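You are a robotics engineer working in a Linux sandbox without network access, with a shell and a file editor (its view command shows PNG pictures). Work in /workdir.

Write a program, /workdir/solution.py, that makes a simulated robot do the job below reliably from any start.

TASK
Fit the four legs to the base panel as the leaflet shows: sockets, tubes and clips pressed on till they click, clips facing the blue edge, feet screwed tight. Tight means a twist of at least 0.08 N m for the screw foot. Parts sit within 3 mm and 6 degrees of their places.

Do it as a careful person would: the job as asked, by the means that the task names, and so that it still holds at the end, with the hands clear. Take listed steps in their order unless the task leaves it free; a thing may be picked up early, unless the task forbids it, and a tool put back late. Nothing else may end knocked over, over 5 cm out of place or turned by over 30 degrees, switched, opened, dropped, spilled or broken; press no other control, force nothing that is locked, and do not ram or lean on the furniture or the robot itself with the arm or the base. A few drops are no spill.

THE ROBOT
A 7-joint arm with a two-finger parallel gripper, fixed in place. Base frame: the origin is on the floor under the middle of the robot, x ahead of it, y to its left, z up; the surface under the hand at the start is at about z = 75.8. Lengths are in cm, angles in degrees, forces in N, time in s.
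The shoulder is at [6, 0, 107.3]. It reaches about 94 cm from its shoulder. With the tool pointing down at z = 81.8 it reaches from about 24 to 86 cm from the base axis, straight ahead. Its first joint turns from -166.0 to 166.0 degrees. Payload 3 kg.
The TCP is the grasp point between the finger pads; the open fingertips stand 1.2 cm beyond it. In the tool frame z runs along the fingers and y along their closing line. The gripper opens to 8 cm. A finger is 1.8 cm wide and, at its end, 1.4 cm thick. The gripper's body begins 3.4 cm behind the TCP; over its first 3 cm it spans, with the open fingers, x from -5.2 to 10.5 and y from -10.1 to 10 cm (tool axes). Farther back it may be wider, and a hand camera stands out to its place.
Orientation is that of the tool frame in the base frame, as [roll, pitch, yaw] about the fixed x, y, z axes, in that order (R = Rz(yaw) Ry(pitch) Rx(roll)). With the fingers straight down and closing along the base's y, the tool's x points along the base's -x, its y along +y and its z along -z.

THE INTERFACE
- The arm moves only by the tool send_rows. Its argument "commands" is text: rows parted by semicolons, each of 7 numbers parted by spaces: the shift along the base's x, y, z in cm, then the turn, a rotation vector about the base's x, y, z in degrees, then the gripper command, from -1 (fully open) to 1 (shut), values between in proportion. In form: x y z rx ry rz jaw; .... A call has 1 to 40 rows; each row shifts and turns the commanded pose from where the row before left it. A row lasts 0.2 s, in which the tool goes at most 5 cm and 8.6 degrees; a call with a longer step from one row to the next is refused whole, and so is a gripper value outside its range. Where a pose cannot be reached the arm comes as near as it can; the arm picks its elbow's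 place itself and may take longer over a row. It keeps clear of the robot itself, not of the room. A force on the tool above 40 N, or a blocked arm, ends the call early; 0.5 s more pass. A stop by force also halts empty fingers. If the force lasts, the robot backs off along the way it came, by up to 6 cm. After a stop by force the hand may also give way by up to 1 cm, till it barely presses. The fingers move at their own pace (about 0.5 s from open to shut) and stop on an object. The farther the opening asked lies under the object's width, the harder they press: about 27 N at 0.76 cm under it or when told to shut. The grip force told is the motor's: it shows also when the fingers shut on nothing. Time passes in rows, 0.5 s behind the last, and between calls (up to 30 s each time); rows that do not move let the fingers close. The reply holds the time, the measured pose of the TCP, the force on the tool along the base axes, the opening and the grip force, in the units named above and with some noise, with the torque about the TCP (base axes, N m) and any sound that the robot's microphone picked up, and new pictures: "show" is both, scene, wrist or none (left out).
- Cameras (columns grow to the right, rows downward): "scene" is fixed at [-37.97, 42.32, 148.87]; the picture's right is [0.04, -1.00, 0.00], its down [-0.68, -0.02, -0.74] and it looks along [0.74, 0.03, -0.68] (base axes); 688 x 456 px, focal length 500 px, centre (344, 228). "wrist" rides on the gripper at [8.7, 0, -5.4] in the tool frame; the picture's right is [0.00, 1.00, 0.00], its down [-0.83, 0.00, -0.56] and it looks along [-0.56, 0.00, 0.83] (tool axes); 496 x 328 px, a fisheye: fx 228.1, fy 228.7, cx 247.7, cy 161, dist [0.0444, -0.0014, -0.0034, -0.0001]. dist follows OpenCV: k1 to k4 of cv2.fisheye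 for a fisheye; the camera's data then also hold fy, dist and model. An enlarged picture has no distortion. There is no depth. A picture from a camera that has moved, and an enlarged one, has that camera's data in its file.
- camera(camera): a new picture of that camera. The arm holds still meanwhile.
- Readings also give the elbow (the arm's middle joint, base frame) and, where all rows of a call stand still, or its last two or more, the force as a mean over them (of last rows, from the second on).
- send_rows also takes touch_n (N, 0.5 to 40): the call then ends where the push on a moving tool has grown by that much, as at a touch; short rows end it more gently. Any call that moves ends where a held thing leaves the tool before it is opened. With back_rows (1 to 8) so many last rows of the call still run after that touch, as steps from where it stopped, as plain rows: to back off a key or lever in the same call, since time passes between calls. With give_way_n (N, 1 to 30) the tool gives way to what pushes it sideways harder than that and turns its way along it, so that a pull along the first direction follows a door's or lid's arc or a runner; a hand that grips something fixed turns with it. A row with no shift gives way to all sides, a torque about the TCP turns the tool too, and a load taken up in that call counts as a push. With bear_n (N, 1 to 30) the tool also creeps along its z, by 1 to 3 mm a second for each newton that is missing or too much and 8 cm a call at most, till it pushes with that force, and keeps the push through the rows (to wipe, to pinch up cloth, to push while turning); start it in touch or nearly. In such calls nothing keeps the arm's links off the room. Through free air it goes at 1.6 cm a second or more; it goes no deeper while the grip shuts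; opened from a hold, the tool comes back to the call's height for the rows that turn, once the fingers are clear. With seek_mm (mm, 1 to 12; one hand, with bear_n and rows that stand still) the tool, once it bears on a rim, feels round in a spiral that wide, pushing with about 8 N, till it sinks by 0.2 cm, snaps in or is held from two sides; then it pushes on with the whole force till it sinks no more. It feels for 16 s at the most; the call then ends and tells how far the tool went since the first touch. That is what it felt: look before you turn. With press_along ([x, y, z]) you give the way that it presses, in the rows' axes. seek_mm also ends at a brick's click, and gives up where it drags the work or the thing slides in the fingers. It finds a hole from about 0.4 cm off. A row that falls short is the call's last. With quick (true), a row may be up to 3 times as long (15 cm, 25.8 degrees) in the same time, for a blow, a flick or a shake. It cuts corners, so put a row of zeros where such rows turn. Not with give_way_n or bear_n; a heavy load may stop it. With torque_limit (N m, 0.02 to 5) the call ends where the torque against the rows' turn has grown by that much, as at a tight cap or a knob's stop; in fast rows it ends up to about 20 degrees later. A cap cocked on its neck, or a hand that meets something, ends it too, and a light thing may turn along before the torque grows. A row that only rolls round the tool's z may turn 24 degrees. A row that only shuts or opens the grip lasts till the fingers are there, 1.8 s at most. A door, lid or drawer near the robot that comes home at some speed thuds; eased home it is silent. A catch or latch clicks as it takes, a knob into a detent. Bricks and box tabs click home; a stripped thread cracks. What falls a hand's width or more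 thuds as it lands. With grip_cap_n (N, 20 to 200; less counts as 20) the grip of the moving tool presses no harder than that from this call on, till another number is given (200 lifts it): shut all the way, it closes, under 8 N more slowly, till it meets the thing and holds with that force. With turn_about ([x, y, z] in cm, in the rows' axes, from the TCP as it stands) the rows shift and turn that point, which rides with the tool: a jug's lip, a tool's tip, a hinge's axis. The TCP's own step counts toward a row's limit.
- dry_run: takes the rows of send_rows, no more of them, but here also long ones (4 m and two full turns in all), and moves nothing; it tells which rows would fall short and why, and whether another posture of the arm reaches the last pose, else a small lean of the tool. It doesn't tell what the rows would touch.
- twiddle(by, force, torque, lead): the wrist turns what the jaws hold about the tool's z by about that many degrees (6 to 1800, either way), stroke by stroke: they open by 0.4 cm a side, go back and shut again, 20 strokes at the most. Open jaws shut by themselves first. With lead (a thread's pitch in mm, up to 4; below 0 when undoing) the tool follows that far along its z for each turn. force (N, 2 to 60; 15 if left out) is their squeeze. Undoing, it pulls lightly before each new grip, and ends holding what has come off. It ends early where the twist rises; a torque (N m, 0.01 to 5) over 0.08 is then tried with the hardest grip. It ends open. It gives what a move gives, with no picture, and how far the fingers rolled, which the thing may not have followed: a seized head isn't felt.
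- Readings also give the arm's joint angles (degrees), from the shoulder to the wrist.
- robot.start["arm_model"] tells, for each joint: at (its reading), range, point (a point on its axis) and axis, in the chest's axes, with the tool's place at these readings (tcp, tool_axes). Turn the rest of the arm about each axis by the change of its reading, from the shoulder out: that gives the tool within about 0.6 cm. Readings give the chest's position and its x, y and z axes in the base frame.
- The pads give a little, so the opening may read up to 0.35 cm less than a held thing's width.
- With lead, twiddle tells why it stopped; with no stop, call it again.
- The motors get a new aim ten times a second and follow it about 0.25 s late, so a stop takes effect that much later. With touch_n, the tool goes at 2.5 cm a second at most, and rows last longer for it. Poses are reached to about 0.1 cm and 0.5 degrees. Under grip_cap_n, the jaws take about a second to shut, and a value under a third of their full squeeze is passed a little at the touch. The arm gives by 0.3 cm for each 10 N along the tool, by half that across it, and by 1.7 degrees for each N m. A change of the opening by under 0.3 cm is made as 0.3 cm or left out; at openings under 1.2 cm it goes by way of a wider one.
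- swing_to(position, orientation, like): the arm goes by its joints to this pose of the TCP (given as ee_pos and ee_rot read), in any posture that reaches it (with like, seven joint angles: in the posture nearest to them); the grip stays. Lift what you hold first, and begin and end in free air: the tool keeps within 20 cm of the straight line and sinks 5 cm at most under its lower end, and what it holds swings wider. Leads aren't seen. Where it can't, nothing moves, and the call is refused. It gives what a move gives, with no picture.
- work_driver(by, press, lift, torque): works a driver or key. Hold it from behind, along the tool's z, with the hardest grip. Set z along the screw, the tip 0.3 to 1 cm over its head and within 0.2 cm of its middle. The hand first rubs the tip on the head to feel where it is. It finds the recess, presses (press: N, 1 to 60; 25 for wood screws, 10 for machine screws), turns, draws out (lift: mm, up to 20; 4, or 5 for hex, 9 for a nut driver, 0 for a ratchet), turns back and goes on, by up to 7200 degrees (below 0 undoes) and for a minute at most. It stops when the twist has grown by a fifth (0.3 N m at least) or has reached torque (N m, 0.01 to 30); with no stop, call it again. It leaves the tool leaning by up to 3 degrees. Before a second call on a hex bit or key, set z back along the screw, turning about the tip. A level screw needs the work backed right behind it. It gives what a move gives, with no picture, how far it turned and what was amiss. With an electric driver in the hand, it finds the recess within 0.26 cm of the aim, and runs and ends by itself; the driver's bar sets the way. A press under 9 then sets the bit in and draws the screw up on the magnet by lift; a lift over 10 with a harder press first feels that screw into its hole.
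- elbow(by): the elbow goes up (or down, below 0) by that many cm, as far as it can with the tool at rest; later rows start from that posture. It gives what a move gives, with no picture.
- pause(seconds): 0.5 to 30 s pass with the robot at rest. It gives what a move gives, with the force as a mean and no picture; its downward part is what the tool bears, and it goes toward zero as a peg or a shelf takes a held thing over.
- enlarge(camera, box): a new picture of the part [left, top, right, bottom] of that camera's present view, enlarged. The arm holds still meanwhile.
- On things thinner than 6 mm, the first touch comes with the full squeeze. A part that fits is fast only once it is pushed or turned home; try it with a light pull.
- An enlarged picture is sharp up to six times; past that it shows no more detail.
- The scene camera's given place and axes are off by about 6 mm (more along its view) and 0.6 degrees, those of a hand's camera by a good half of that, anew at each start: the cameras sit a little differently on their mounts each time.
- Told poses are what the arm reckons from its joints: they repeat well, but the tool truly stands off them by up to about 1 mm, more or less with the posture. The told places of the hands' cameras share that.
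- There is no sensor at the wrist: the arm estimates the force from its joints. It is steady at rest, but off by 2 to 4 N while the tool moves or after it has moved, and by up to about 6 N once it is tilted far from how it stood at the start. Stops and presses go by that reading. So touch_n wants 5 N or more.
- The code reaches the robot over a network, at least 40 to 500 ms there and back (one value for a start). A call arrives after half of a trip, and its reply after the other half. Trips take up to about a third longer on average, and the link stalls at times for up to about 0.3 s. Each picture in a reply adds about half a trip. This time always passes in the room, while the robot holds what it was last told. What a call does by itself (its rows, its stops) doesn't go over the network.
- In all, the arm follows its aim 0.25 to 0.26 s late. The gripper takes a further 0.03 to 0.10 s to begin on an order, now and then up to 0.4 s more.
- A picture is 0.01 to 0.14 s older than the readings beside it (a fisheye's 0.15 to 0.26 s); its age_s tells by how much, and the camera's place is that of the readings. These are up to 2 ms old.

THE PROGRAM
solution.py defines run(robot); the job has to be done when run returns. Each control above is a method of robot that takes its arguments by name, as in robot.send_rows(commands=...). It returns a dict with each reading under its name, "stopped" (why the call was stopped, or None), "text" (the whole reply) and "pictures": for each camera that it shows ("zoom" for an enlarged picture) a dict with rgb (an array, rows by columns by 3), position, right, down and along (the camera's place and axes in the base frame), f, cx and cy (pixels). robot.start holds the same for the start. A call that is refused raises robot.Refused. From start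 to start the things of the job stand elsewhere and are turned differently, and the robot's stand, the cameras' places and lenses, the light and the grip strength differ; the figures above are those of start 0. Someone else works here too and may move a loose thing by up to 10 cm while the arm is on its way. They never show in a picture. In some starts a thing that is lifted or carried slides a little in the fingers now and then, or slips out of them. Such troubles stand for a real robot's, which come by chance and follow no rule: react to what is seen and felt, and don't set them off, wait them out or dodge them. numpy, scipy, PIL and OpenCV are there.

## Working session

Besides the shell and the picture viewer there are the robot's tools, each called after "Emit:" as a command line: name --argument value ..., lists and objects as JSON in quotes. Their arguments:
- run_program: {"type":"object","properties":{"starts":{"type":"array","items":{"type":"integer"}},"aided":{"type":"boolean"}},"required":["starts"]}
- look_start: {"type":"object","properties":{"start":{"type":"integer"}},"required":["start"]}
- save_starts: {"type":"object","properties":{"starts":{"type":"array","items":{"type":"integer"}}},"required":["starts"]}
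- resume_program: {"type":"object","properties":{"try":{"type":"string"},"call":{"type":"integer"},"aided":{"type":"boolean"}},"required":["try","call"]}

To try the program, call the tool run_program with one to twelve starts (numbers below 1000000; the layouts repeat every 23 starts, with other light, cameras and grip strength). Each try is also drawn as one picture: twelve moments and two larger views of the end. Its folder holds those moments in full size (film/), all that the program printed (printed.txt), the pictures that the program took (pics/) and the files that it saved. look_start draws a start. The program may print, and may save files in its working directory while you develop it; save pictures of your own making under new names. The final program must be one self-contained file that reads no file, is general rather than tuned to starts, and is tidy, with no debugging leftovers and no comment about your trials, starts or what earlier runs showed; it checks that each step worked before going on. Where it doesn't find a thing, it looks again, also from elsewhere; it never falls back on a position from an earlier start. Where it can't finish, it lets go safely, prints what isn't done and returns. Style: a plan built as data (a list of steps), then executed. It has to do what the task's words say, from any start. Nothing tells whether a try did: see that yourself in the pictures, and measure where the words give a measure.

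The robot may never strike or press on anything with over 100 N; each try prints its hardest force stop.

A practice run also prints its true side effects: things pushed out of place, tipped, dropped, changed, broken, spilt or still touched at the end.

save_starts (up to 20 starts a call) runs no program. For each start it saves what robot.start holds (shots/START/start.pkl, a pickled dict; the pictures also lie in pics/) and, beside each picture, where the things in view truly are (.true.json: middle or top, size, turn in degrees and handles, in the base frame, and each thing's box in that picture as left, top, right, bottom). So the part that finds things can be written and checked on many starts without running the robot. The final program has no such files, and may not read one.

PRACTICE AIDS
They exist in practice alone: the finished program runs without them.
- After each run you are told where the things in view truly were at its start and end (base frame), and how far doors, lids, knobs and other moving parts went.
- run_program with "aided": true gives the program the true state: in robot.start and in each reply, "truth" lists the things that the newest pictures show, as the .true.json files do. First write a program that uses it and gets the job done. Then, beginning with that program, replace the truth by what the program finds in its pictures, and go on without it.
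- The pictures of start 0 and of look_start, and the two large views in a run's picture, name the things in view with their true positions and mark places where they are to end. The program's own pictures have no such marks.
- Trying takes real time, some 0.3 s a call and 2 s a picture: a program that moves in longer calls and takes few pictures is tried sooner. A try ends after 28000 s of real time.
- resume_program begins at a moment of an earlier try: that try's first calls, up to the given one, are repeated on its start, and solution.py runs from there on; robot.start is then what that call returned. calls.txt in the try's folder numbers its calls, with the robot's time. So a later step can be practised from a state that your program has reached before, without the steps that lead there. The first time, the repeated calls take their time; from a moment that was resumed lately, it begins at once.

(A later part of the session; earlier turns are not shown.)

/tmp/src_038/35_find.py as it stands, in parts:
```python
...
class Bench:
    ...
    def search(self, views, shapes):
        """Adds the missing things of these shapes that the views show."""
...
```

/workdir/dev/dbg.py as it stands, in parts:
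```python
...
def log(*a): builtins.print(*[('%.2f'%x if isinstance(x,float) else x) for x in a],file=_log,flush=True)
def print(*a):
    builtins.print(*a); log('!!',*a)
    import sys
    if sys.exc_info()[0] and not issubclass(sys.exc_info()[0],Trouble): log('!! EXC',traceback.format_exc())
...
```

```bash
cd /workdir; cat src/10_shapes.py; cat dev/mk; sed -n '/def is_pinned/,/def way_to_grips/p' src/70_job.py
```

```text
# ---------------------------------------------------------------- shapes

class Solid:
    """A box, or a cylinder about its z, less any hollows."""

    def __init__(self, low, high, is_round=False, hollows=(), at=None):
        low, high = np.array(low, float), np.array(high, float)
        self.pose = (np.eye(4) if at is None else at) @ pose((low + high) / 2)
        self.back = inverse(self.pose)
        self.half, self.is_round, self.hollows = (high - low) / 2, is_round, hollows

    def distance(self, points):
        local = np.abs(apply(self.back, points))
        if self.is_round:
            gaps = [np.hypot(local[..., 0], local[..., 1]) - self.half[0], local[..., 2] - self.half[2]]
        else:
            gaps = [local[..., axis] - self.half[axis] for axis in range(3)]
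        distance = np.sqrt(sum(np.maximum(gap, 0) ** 2 for gap in gaps))
        distance += np.minimum(np.maximum.reduce(gaps), 0)
        for hollow in self.hollows:
            distance = np.maximum(distance, -hollow.distance(points))
        return distance

    def span(self, eye, rays):
        """How far along each ray the outer form is entered and left."""
        start, way = apply(self.back, eye), rays @ self.pose[:3, :3]
        way = np.where(np.abs(way) < 1e-9, 1e-9, way)
        first, second = (-self.half - start) / way, (self.half - start) / way
        enter, leave = np.minimum(first, second), np.maximum(first, second)
        if not self.is_round:
            return enter.max(-1), leave.min(-1)
        square = (way[..., :2] ** 2).sum(-1)
        middle = -(way[..., :2] @ start[:2]) / square
        root = middle ** 2 - (start[:2] @ start[:2] - self.half[0] ** 2) / square
        reach = np.where(root > 0, np.sqrt(np.abs(root)), -1e6)
        return np.maximum(middle - reach, enter[..., 2]), np.minimum(middle + reach, leave[..., 2])

    def hit(self, eye, rays):
        enter, leave = self.span(eye, rays)
        gaps = [hollow.span(eye, rays) for hollow in self.hollows]
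        for gap_start, gap_end in gaps * len(gaps):
            enter = np.where((gap_start <= enter) & (enter < gap_end), gap_end, enter)
        return np.where((enter < leave) & (leave > 0), enter, np.inf)

    def skin(self, spacing):
        """Points all over the surface."""
        ticks = [np.linspace(-h, h, int(np.ceil(2 * h / spacing)) + 1) for h in self.half]
        points = np.stack(np.meshgrid(*ticks, indexing="ij"), -1).reshape(-1, 3)
        points = points[(np.abs(points) > self.half - 1e-6).any(1)]
        if self.is_round:
            points[:, :2] = unit(points[:, :2]) * np.abs(points[:, :2]).max(1, keepdims=True)
        points = apply(self.pose, points)
        return points[self.distance(points) < 0.01]


def cylinder(radius, bottom, top, hollows=(), at=None):
    return Solid((-radius, -radius, bottom), (radius, radius, top), True, hollows, at)


def rim(radius, z, at=(0, 0, 0), arc=(0, 360), spacing=0.3):
    """Points and tangents along a level circle."""
    count = max(8, int(math.radians(arc[1] - arc[0]) * radius / spacing))
    angles = np.radians(arc[0] + (arc[1] - arc[0]) * (np.arange(count) + 0.5) / count)
    c, s, zero = np.cos(angles), np.sin(angles), np.zeros(count)
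    return np.column_stack([radius * c + at[0], radius * s + at[1], zero + z, -s, c, zero])


def line(start, end, spacing=0.3):
    start, end = np.array(start, float), np.array(end, float)
    count = max(2, int(np.linalg.norm(end - start) / spacing))
    points = start + (end - start) * ((np.arange(count) + 1) / (count + 1))[:, None]
    return np.hstack([points, np.tile(unit(end - start), (count, 1))])


def box_edges(low, high, spacing=0.3):
    corners = list(itertools.product(*zip(low, high)))
    return [line(a, b, spacing) for a, b in itertools.combinations(corners, 2)
            if sum(p != q for p, q in zip(a, b)) == 1]


class Shape:
    """Solids for clearance and sight, with the edges and round flanks that pictures show."""

    def __init__(self, name, solids, edges=(), flanks=(), shade="any"):
        self.name, self.solids, self.flanks, self.shade = name, solids, flanks, shade
        self.edges = np.vstack(edges) if len(edges) else np.zeros((0, 6))
        corners = np.vstack([apply(solid.pose, solid.half * list(itertools.product((-1, 1), repeat=3)))
                             for solid in solids])
        self.bounds = Solid(corners.min(0), corners.max(0))
        self.middle = self.bounds.pose[:3, 3]

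    def distance(self, points):
        return np.minimum.reduce([solid.distance(points) for solid in self.solids])

    def hit(self, eye, rays):
        return np.minimum.reduce([solid.hit(eye, rays) for solid in self.solids])

    @cached_property
    def skin(self):
        return np.vstack([solid.skin(0.6) for solid in self.solids])


SOCKET_HEIGHT, PEG_LENGTH, SOCKET_FLOOR = 3.9, 1.1, 1.5
TUBE_LENGTH, TUBE_RADIUS = 11.5, 1.55
CLIP_HEIGHT = 2.4
FOOT_HEIGHT, STEM_LENGTH = 5.2, 2.6
BLOCK_HEIGHT = 3.2

SOCKET = Shape(
    "socket",
    [Solid((-2.8, -2.8, PEG_LENGTH), (2.8, 2.8, SOCKET_FLOOR)),
     cylinder(2.05, SOCKET_FLOOR, SOCKET_HEIGHT, [cylinder(1.63, 1.0, 4.5), cylinder(1.8, 3.65, 4.5)])]
    + [cylinder(0.38, 0, PEG_LENGTH, at=pose(place)) for place in PEG_PLACES]
    + [Solid((2.0, -0.11, SOCKET_FLOOR), (2.5, 0.11, 3.0), at=turn(Z, a)) for a in (45, 135, 225, 315)],
    box_edges((-2.78, -2.78, 1.17), (2.78, 2.78, 1.46))
    + [rim(2.04, SOCKET_HEIGHT), rim(1.8, SOCKET_HEIGHT), rim(1.63, 3.6, spacing=0.6)],
    [(2.04, SOCKET_FLOOR, SOCKET_HEIGHT)], "grey")

# The tube's threaded mouth is on top.
TUBE = Shape(
    "tube",
    [cylinder(TUBE_RADIUS, 0, TUBE_LENGTH, [cylinder(1.07, 8, 12), cylinder(1.23, TUBE_LENGTH - 0.16, 12)])],
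    [rim(1.53, 0.05), rim(1.545, TUBE_LENGTH - 0.04), rim(1.07, TUBE_LENGTH - 0.16), rim(1.23, TUBE_LENGTH)],
    [(1.535, 0, TUBE_LENGTH)], "black")

# The clip's gap opens along its x; the plate is on the other side. Its bore is chamfered below.
CLIP = Shape(
    "clip",
    [cylinder(2.04, 0, CLIP_HEIGHT, [cylinder(1.64, -1, 3), Solid((0, -0.93, -1), (3, 0.93, 3))]),
     Solid((-3.0, -2.3, 0), (-2.6, 2.3, CLIP_HEIGHT)), Solid((-2.6, -0.69, 0.3), (-1.9, 0.69, 2.1))],
    box_edges((-2.98, -2.28, 0.03), (-2.62, 2.28, 2.37))
    + [rim(radius, z, arc=(31, 329)) for radius in (1.64, 2.04) for z in (0, CLIP_HEIGHT)]
    + [line((1.42, side * 0.82, z), (1.77, side * 1.02, z), 0.12) for side in (-1, 1) for z in (0, CLIP_HEIGHT)],
    [(2.04, 0, CLIP_HEIGHT)], "white")

FOOT = Shape(
    "foot",
    [cylinder(0.85, 0, 0.25), cylinder(1.0, 0.25, STEM_LENGTH), cylinder(1.58, STEM_LENGTH, 4.0),
     cylinder(2.65, 4.0, FOOT_HEIGHT - 0.05)],
    [rim(0.85, 0.03), rim(1.58, STEM_LENGTH + 0.03), rim(2.65, 4.0), rim(2.65, FOOT_HEIGHT - 0.1)],
    [(1.0, 0.3, STEM_LENGTH), (1.58, STEM_LENGTH, 4.0), (2.65, 4.0, FOOT_HEIGHT)], "black")

# The turns that leave a part as it was.
SYMMETRIES = {shape: [turn(Z, spin) for spin in range(0, 360, step)]
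              for shape, step in ((SOCKET, 90), (TUBE, 10), (CLIP, 360), (FOOT, 10))}

BLOCK = Shape(
    "block", [Solid((-14, -3.3, 0), (14, 3.3, BLOCK_HEIGHT))],
    box_edges((-14, -3.3, 0), (14, 3.3, BLOCK_HEIGHT), 0.6), shade="wood")

PANEL = Shape(
    "panel",
    [Solid((-14.3, -20, -1.8), (13.2, 20, 0)), Solid((-17.3, -1.5, -1.8), (-13.3, 1.5, 0.9))]
    + [Solid((12.1, y - 1.5, -1.8), (16.3, y + 1.5, 0.9)) for y in (-6.1, 6.1)])

HOLES = Shape("holes", [Solid((-4, -4, -1), (4, 4, 0))], [rim(0.41, 0, place, spacing=0.15) for place in PEG_PLACES])

# The leaflet leans back on its stand; its lower edge and its view from above make it out.
LEAN = shift(z=0.5) @ turn(Y, 30)
LEAFLET = Shape(
    "leaflet", [Solid((0, -21.2, 0), (0.3, 21.2, 30.2), at=LEAN), Solid((0, -21.2, 0), (19, 21.2, 0.4)),
                Solid((7, -21.2, 0), (19, 21.2, 10))],
    [line(apply(LEAN, (0, *start)), apply(LEAN, (0, *end)), spacing) for start, end, spacing in (
        ((-6.3, 2.1), (-19.0, 2.1), 0.4), ((-6.3, 10.85), (-19.0, 10.85), 0.4), ((-6.3, 2.1), (-6.3, 10.85), 0.4),
        ((-19.0, 2.1), (-19.0, 10.85), 0.4), ((-21.0, 0.1), (21.0, 0.1), 1.0))])

# The room in the panel's frame: the table's top and what lies behind and beside it.
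TABLE_X, TABLE_Y = (-21.0, 54.0), (-65.0, 65.0)
BRINK = 12.0   # a part that falls this near to the table's edge may well go over it
OVER_TABLE = Shape("table", [Solid((TABLE_X[0], TABLE_Y[0], -100), (TABLE_X[1], TABLE_Y[1], 100))])
WALLS = Shape("walls", [Solid((55, -150, -80), (80, 150, 150)), Solid((-150, -110, -80), (80, -74, 150))])


@dataclass(frozen=True)
class Seat:
    """Where a kind of part ends: heights are those of its base."""
    home: float     # over the panel's top
    rise: float     # over home, where it is well clear of its host
    entered: float  # over home, where it has found its way in
    host: Shape


SEATS = {SOCKET: Seat(-1.05, 2.8, 0.8, HOLES), TUBE: Seat(0.55, 4.1, 0.85, SOCKET),
         CLIP: Seat(2.9, 10.9, 0.85, TUBE), FOOT: Seat(9.3, 4.4, 1.4, TUBE)}


@dataclass(frozen=True)
class Mark:
    """What tells one end of a part from the other: a step in brightness between two pairs of rings."""
    z: float
    rings: tuple
    contrast: float


# The tube's mouth and the clip's chamfer.
MARKS = {TUBE: Mark(TUBE_LENGTH, (0.6, 0.8, 1.1, 1.2), 0.33),
         CLIP: Mark(0.0, (1.72, 1.77, 1.9, 1.95), 0.085)}


def turned_over(shape):
    """The turn that swaps a part's ends."""
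    return shift(z=2 * shape.middle[2]) @ turn(X, 180)


# The hand in the tool's frame, with room to spare and as the camera sees it. A finger's y counts from its pad.
FINGER = [((-0.9, 0, -0.9), (0.9, 1.5, 1.2)), ((-1.0, 0.4, -1.7), (1.0, 2.0, -0.9)),
          ((-1.1, 0.8, -3.4), (1.1, 2.6, -1.7))]
HAND_BODY = [
    Solid((-2.1, -10.1, -6.0), (2.1, 10.1, -3.4)), Solid((-3.0, -10.2, -11.5), (3.0, 10.2, -6.0)),
    Solid((-5.2, -2.2, -8.8), (-2.7, 2.2, -4.2)), Solid((7.5, -1.5, -8.3), (11.1, 1.5, -4.4)),
    Solid((3.0, -0.7, -10.3), (7.5, 0.7, -6.3)), Solid((-3.5, -9.1, -16.0), (3.5, 0, -10.0)),
    cylinder(4.6, -14.0, -10.0), cylinder(5.0, -28.0, -14.0)]
SEEN_FINGER = [((-0.9, 0, -0.7), (0.9, 1.4, 0.95)), ((-1.0, 0.8, -1.7), (1.0, 2.2, -0.7)),
               ((-1.05, 1.15, -3.5), (1.05, 2.7, -1.7))]
SEEN_BODY = [Solid((-1.7, -10.1, -6.0), (1.7, 10.1, -3.45))]


def fingers(opening, boxes):
    return [Solid(*box, at=turn(Z, side) @ shift(y=opening / 2)) for side in (0, 180) for box in boxes]


# The hand camera in the tool's frame (right, down, along), and its fisheye lens.
CAMERA = pose((8.7, 0, -5.4), np.array([[0, 1, 0], [-0.827, 0, -0.562], [-0.562, 0, 0.827]]).T)


@dataclass(eq=False)
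class Thing:
    shape: Shape
    pose: np.ndarray
    score: float = 1.0
    fitted: bool = False
    ends_known: bool = False
    failures: int = 0

    @property
    def middle(self):
        return apply(self.pose, self.shape.middle)

    @property
    def base(self):
        """The height of its lowest point."""
        return apply(self.pose, self.shape.skin)[:, 2].min()

    @property
    def stands_tall(self):
        return self.shape in (TUBE, FOOT) and self.pose[2, 2] > 0.9

    def distance(self, points):
        return self.shape.distance(apply(inverse(self.pose), points))

    def hit(self, eye, rays):
        return self.shape.hit(apply(inverse(self.pose), eye), rays @ self.pose[:3, :3])


#!/bin/bash
cd /workdir; for f in src/*.py; do cat $f; echo; echo; done | python -c "
import sys,re
s=re.sub(r'\n{4,}','\n\n\n',sys.stdin.read()).rstrip()+'\n'
open('solution.py','w').write(s)"
if [ "$1" != clean ]; then cat dev/dbg.py "$@" >> solution.py; fi; python -c "import ast;ast.parse(open('/workdir/solution.py').read())"
    def is_pinned(self, part, things):
        """Whether lifting a part would upset another."""
        loose = [thing for thing in things if thing is not part and thing.shape in SEATS and not thing.fitted]
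        points = apply(part.pose, part.shape.skin)
        lifted = np.array([points + height * Z for height in (1, 2, 3)])
        return gap_to(loose, lifted) < min(gap_to(loose, points), 0.2) - 0.1

    def move(self, way):
        self.take(way.pick)
        part = self.set_down([way.release])
        part.pose = way.stage.pose @ inverse(way.release.pose) @ part.pose

    def way_aside(self, part, point):
        """How to move a part well away from a point, or None."""
        stages, costs = self.stages(part, spare_panel=True)
        near = np.array([np.linalg.norm(stage.middle - point) < 16 for stage in stages])
        return self.planner.staging(part, GRIPS[part.shape], stages, costs + 20 * near, self.bench.things)

    def way_to_grips(self, part, finals):
```

```bash
cd /workdir; ls; wc -l src/*.py; grep -n "swing" runs/038_start84/log.txt | head -60
```

```text
dev
pics
runs
shots
solution.py
src
start0
   123 src/00_base.py
   254 src/10_shapes.py
   234 src/20_view.py
   129 src/30_fit.py
   259 src/35_find.py
   224 src/40_arm.py
   203 src/50_motion.py
   311 src/60_plan.py
   633 src/70_job.py
  2370 total
1:    1 swing 2.40 [56.63, -14.11, 110.07] [-173.9, -10.6, 177.0] F [-0.7, 0.9, 0.5] w 8.00 q [13, 1, -26, 112, -8, 77, -8] dq 2.9  
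2:    2 swing 4.60 [63.66, 5.43, 101.32] [180.0, -24.2, -180.0] F [-0.1, 1.5, 0.7] w 8.00 q [5, 24, 0, 92, 2, 88, 4] dq 0.3  
5:    5 swing 8.70 [52.58, 19.63, 92.29] [-179.8, -24.3, -60.1] F [-0.9, -0.2, 0.7] w 8.00 q [27, 7, 1, 135, -37, 44, -64] dq 2.6  
8:    8 swing 12.10 [53.54, 4.96, 91.39] [178.9, -3.6, -179.3] F [1.0, -0.2, 0.6] w 8.00 q [5, 4, 0, 139, 2, 41, 3] dq 0.4  
9:    9 swing 14.40 [52.61, -10.29, 92.3] [179.9, -24.1, 59.8] F [0.0, 1.6, 0.3] w 8.00 q [-6, 1, -11, 143, 41, 38, 70] dq 11.7  
12:    12 swing 19.10 [58.81, -5.46, 95.66] [167.3, 13.6, -153.0] F [-0.3, -0.3, -0.6] w 8.00 q [-6, 5, -4, 131, 28, 44, -58] dq 0.7  
13:    13 swing 22.90 [63.73, -0.28, 99.27] [-168.7, -1.6, -5.1] F [0.4, -0.4, 0.3] w 8.00 q [-9, 9, 6, 120, 14, 50, -186] dq 2.3  
16:    16 swing 26.50 [47.26, -36.04, 103.3] [179.7, -24.1, -59.9] F [-2.3, -0.9, -0.2] w 8.00 q [-38, -5, -3, 138, -19, 25, -145] dq 3.2  
19:    19 swing 30.00 [47.16, -12.99, 103.26] [-179.9, -24.1, -59.9] F [-2.5, -0.8, -0.4] w 8.00 q [-15, -24, 0, 155, -30, 36, -112] dq 1.3  
22:    22 swing 32.80 [47.11, 9.95, 103.26] [179.7, -24.2, -59.8] F [-1.3, -1.2, 1.2] w 8.00 q [19, -20, 2, 148, -30, 52, -81] dq 0.4  
25:    25 swing 35.90 [45.06, 30.79, 103.31] [179.9, -24.1, -30.0] F [-1.1, -0.6, 0.5] w 8.00 q [42, -8, 2, 136, -31, 49, -86] dq 1.8  
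28:    28 swing 39.20 [44.25, 51.04, 103.32] [180.0, -24.0, 0.2] F [-0.4, -0.8, 0.5] w 8.00 q [56, 12, 1, 113, -29, 45, -105] dq 2.7  
31:    31 swing 42.20 [70.22, 49.01, 103.29] [179.8, -24.0, 0.3] F [-2.4, 0.5, -0.4] w 8.00 q [41, 41, -2, 69, -18, 52, -131] dq 1.6  
34:    34 swing 44.80 [70.98, 29.83, 103.25] [-179.9, -24.0, -30.0] F [-0.9, 1.1, 0.4] w 8.00 q [30, 25, -2, 94, -25, 51, -107] dq 1.1  
37:    37 swing 47.20 [71.04, 7.87, 103.3] [-179.8, -24.0, -29.9] F [-1.8, 0.0, 0.1] w 8.00 q [11, 13, -2, 114, -24, 37, -124] dq 0.5  
40:    40 swing 49.80 [71.08, -14.2, 103.32] [179.9, -23.9, -30.0] F [-1.6, 0.0, 0.5] w 8.00 q [-10, 13, -1, 115, -14, 30, -151] dq 0.4  
43:    43 swing 52.20 [71.05, -36.17, 103.32] [180.0, -23.9, -30.0] F [-1.0, 0.0, 1.3] w 8.00 q [-29, 26, 0, 97, -1, 34, -178] dq 0.6  
51:    47 swing 87.60 [57.73, -24.24, 83.26] [180.0, 0.0, -146.0] F [-0.4, 0.3, 0.6] w 6.10 q [-24, 26, -1, 123, 0, 32, -59] dq 0.7  
61:    55 swing 99.60 [60.29, -3.42, 85.89] [-179.9, -0.2, -162.7] F [-0.5, -0.3, 0.2] w 4.10 q [-4, 19, 0, 128, 0, 33, -21] dq 0.5  
62:    56 swing 101.40 [68.22, 20.02, 80.82] [180.0, -0.1, -179.7] F [-0.8, 0.0, 0.0] w 4.10 q [17, 39, 0, 103, 0, 38, 18] dq 0.5  
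87:    76 swing 126.70 [57.18, 31.41, 83.25] [-179.8, 0.0, 138.4] F [0.3, -0.2, 0.2] w 6.10 q [32, 29, 0, 116, 0, 35, 73] dq 0.5  
97:    84 swing 138.20 [59.85, 22.07, 83.21] [179.5, 0.4, 128.2] F [4.4, -9.4, 4.1] w 0.00 q [24, 27, -1, 120, 0, 32, 74] dq 12.4  stopped: the held thing left the tool
101:    86 swing 140.70 [58.87, 21.36, 98.04] [177.0, -9.5, 121.1] F [0.1, 0.7, -0.3] w 8.00 q [18, 10, 2, 121, 13, 49, 71] dq 1.1  
104:    89 swing 144.00 [62.91, 17.13, 97.26] [166.3, -16.6, -174.3] F [1.6, 1.6, 0.6] w 8.00 q [10, 22, 3, 102, 15, 72, 2] dq 1.6  
111:    93 swing 151.00 [57.4, 32.06, 83.29] [179.9, -0.4, -128.4] F [0.4, -0.1, 1.2] w 6.10 q [31, 30, 1, 115, -1, 36, -19] dq 0.6  
121:    101 swing 163.50 [59.81, 10.75, 85.76] [-179.7, 0.1, 161.0] F [0.0, 0.5, -0.4] w 4.10 q [11, 20, 0, 128, -1, 33, 31] dq 0.2  
122:    102 swing 166.00 [68.18, -10.03, 80.81] [179.8, 0.1, 89.9] F [-1.0, 1.9, -0.6] w 3.95 q [-8, 36, -1, 109, 1, 35, 80] dq 1.4  
147:    122 swing 194.30 [45.42, 33.16, 83.27] [-180.0, 0.5, -77.0] F [-0.4, -0.7, 0.2] w 6.05 q [38, 19, 2, 134, 0, 26, -63] dq 1.7  
159:    132 swing 210.10 [51.79, 20.01, 85.86] [-179.9, -0.2, 180.0] F [0.7, 1.3, -0.8] w 4.10 q [25, 13, -1, 138, 1, 29, 23] dq 1.4  
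160:    133 swing 211.10 [51.78, 20.0, 80.79] [-179.9, -0.2, -179.9] F [-0.4, -0.4, 0.6] w 4.10 q [25, 21, -1, 137, 1, 22, 23] dq 1.1  
184:    152 swing 237.20 [73.48, 0.76, 83.82] [-173.1, 1.6, -99.8] F [-1.2, 0.5, 0.1] w 6.10 q [0, 37, 1, 104, -1, 32, -79] dq 1.4  
185:    153 swing 240.40 [80.14, -30.48, 83.1] [-179.9, -15.0, -20.6] F [-1.5, -0.2, 0.2] w 6.10 q [-24, 56, 2, 71, -1, 37, -181] dq 1.9  
195:    161 swing 253.60 [70.36, -19.6, 91.63] [179.9, -1.4, -99.7] F [0.6, 0.5, 0.0] w 4.10 q [-18, 31, 1, 98, -2, 51, -95] dq 0.4  
196:    162 swing 256.40 [51.8, -9.98, 80.81] [-179.8, -15.2, -179.9] F [0.7, 0.8, 0.3] w 4.10 q [-10, 21, -1, 132, -4, 42, -8] dq 0.9  
218:    180 swing 281.80 [74.49, 9.11, 89.58] [162.8, 22.8, -140.5] F [0.4, 0.3, 0.5] w 6.10 q [-2, 34, 5, 99, 36, 45, -66] dq 0.8  
223:    183 swing 286.30 [76.83, 32.4, 83.94] [144.3, 11.4, 46.0] F [-2.5, 0.2, 0.1] w 6.10 q [35, 63, -5, 58, -36, 66, -180] dq 1.8  
228:    186 swing 290.80 [77.84, 34.4, 83.87] [-171.5, -29.1, -58.5] F [-2.1, 0.2, 0.5] w 6.10 q [34, 59, -6, 65, -30, 51, -74] dq 0.2  
229:    187 swing 294.10 [78.58, 35.91, 85.18] [-163.4, 23.2, -160.2] F [-1.9, -0.4, -0.6] w 6.10 q [35, 56, -9, 72, -24, 35, 32] dq 1.5  
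234:    190 swing 296.50 [77.54, 33.94, 91.63] [179.7, 11.0, 179.8] F [-1.1, 1.7, -1.1] w 6.10 q [27, 49, -1, 70, -5, 51, 29] dq 0.4  
239:    193 swing 299.30 [64.99, 20.95, 89.2] [-163.7, 3.8, 154.5] F [0.2, -0.6, 0.0] w 6.10 q [24, 31, -1, 101, -15, 59, 58] dq 0.6  
240:    194 swing 300.90 [47.4, 7.67, 88.46] [-144.6, 11.9, 133.8] F [-1.3, 1.0, 0.9] w 6.10 q [22, 13, -2, 132, -25, 67, 86] dq 0.6  
245:    197 swing 305.20 [47.84, -6.5, 88.25] [173.0, -27.8, -166.8] F [0.5, 1.9, 1.2] w 6.10 q [-7, 12, -1, 131, -3, 65, -17] dq 0.5  
246:    198 swing 308.40 [45.36, -21.88, 89.6] [163.0, 22.8, -110.5] F [1.6, 2.0, 0.5] w 6.10 q [-35, 12, 0, 130, 19, 63, -120] dq 0.7  
253:    202 swing 312.70 [43.33, -10.86, 81.79] [180.0, -0.3, -89.4] F [0.1, -0.3, 0.6] w 5.10 q [-21, 8, 4, 158, -3, 14, -104] dq 4.5  
267:    214 swing 334.10 [58.44, 2.73, 99.45] [143.3, -18.0, -171.9] F [1.4, 3.2, 0.0] w 3.00 q [-14, 16, 7, 111, 29, 82, -21] dq 1.2  
268:    215 swing 335.70 [65.04, 12.31, 94.76] [133.1, -51.5, 173.7] F [1.7, 3.3, 0.7] w 3.00 q [-11, 40, 9, 88, 45, 95, 14] dq 0.2  
269:    216 swing 337.30 [68.22, 20.03, 89.7] [58.5, -89.7, -118.4] F [1.8, 4.0, 3.3] w 3.00 q [-8, 65, 12, 65, 60, 108, 48] dq 1.1  
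292:    234 swing 362.60 [72.29, 4.39, 86.5] [-157.7, -31.0, 109.0] F [0.6, 3.1, 2.7] w 5.10 q [-4, 59, 4, 56, 15, 98, 61] dq 0.2  
293:    235 swing 364.40 [80.11, -10.37, 84.7] [-154.3, 19.3, 135.9] F [-0.6, 1.4, 0.2] w 5.10 q [3, 56, -7, 67, -28, 65, 62] dq 1.4  
300:    239 swing 368.40 [81.03, -19.66, 81.62] [180.0, 0.3, 119.3] F [-1.5, 0.5, 0.4] w 5.10 q [-15, 61, 0, 60, -1, 58, 46] dq 0.8  
311:    248 swing 381.80 [81.0, -19.73, 84.04] [-180.0, -0.2, 119.3] F [-0.1, 0.1, 0.2] w 3.01 q [-15, 59, 0, 60, 0, 61, 46] dq 0.4  
312:    249 swing 384.40 [70.07, -18.39, 90.33] [-127.6, -24.8, -171.4] F [-2.1, 2.4, 0.2] w 3.01 q [2, 39, -7, 95, -57, 69, 9] dq 2.1  
313:    250 swing 386.60 [68.22, -9.97, 85.97] [-77.2, -89.7, -153.0] F [-3.1, 1.7, 1.5] w 3.01 q [16, 38, -12, 121, -119, 73, -14] dq 0.4  
338:    269 swing 422.60 [64.44, -5.68, 86.65] [8.7, -89.5, 121.7] F [-4.0, 2.1, 1.1] w 5.12 q [21, 34, -10, 128, -115, 78, -14] dq 0.1  
339:    270 swing 424.70 [66.74, 3.07, 97.73] [-166.1, -56.5, -102.8] F [-1.7, 0.0, 0.2] w 5.12 q [19, 26, -2, 104, -56, 79, -40] dq 1.9  
340:    271 swing 426.80 [79.86, 25.01, 87.13] [179.9, 0.0, -110.7] F [-0.1, -0.2, 0.5] w 5.12 q [18, 58, 1, 59, -1, 64, -50] dq 1.4  
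341:    272 swing 427.80 [79.79, 25.02, 82.19] [179.9, 0.0, -110.7] F [-0.3, 1.0, 0.1] w 5.12 q [18, 62, 2, 58, -2, 60, -50] dq 1.5  
353:    281 swing 441.20 [75.75, 14.75, 91.67] [179.8, 0.0, -144.9] F [0.0, 1.8, -0.6] w 3.05 q [11, 38, 2, 86, -1, 56, -23] dq 0.4  
354:    282 swing 442.80 [66.4, 4.98, 86.4] [180.0, -0.2, -179.7] F [0.6, 1.0, 0.3] w 3.05 q [5, 26, 0, 115, 0, 39, 4] dq 0.4  
355:    283 swing 443.80 [66.5, 4.98, 81.47] [179.9, 0.0, -179.8] F [-1.4, -0.4, 0.9] w 3.05 q [5, 32, 0, 114, 0, 34, 4] dq 0.5  
```

```bash
cd /workdir; cat dev/mk; grep -n "fisheye lens" -A8 src/10_shapes.py
```

```text
#!/bin/bash
cd /workdir; for f in src/*.py; do cat $f; echo; echo; done | python -c "
import sys,re
s=re.sub(r'\n{4,}','\n\n\n',sys.stdin.read()).rstrip()+'\n'
open('solution.py','w').write(s)"
if [ "$1" != clean ]; then cat dev/dbg.py "$@" >> solution.py; fi; python -c "import ast;ast.parse(open('/workdir/solution.py').read())"
222:# The hand camera in the tool's frame (right, down, along), and its fisheye lens.
223-CAMERA = pose((8.7, 0, -5.4), np.array([[0, 1, 0], [-0.827, 0, -0.562], [-0.562, 0, 0.827]]).T)
224-
225-
226-@dataclass(eq=False)
227-class Thing:
228-    shape: Shape
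229-    pose: np.ndarray
230-    score: float = 1.0
```

```bash
cd /workdir; python - <<'E'
import re,glob
for f in sorted(glob.glob('runs/038_*/log.txt')):
    for l in open(f):
        if ' swing ' in l:
            m=re.search(r'F \[([^\]]*)\]',l)
            if m:
                v=[float(x) for x in m.group(1).split(',')]
                if sum(x*x for x in v)**.5>7.5: print(f,l.strip()[:200])
E
diff -r src /tmp/src_038 && echo same
```

```text
runs/038_start80/log.txt 316 swing 613.20 [52.3, 31.32, 100.14] [111.8, 15.9, -146.5] F [-3.1, 5.3, -4.7] w 3.00 q [11, 18, 4, 117, 66, 82, -63] dq 1.9
runs/038_start80/log.txt 351 swing 679.10 [46.83, -9.95, 89.7] [46.9, -90.0, -106.9] F [-5.1, 4.6, -5.1] w 3.02 q [-34, 44, 3, 101, 33, 120, 20] dq 0.3
runs/038_start80/log.txt 370 swing 711.40 [49.69, -15.05, 90.47] [20.1, -89.8, -80.2] F [-3.9, 6.5, -5.6] w 5.14 q [-36, 50, 2, 87, 33, 127, 23] dq 0.1
runs/038_start84/log.txt 84 swing 138.20 [59.85, 22.07, 83.21] [179.5, 0.4, 128.2] F [4.4, -9.4, 4.1] w 0.00 q [24, 27, -1, 120, 0, 32, 74] dq 12.4  stopped: the held thing left the tool
runs/038_start84/log.txt 356 swing 574.20 [51.81, -10.01, 89.66] [77.4, -89.8, -137.3] F [2.2, 5.7, 4.4] w 2.98 q [-33, 50, 4, 90, 36, 123, 25] dq 0.3
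same
```

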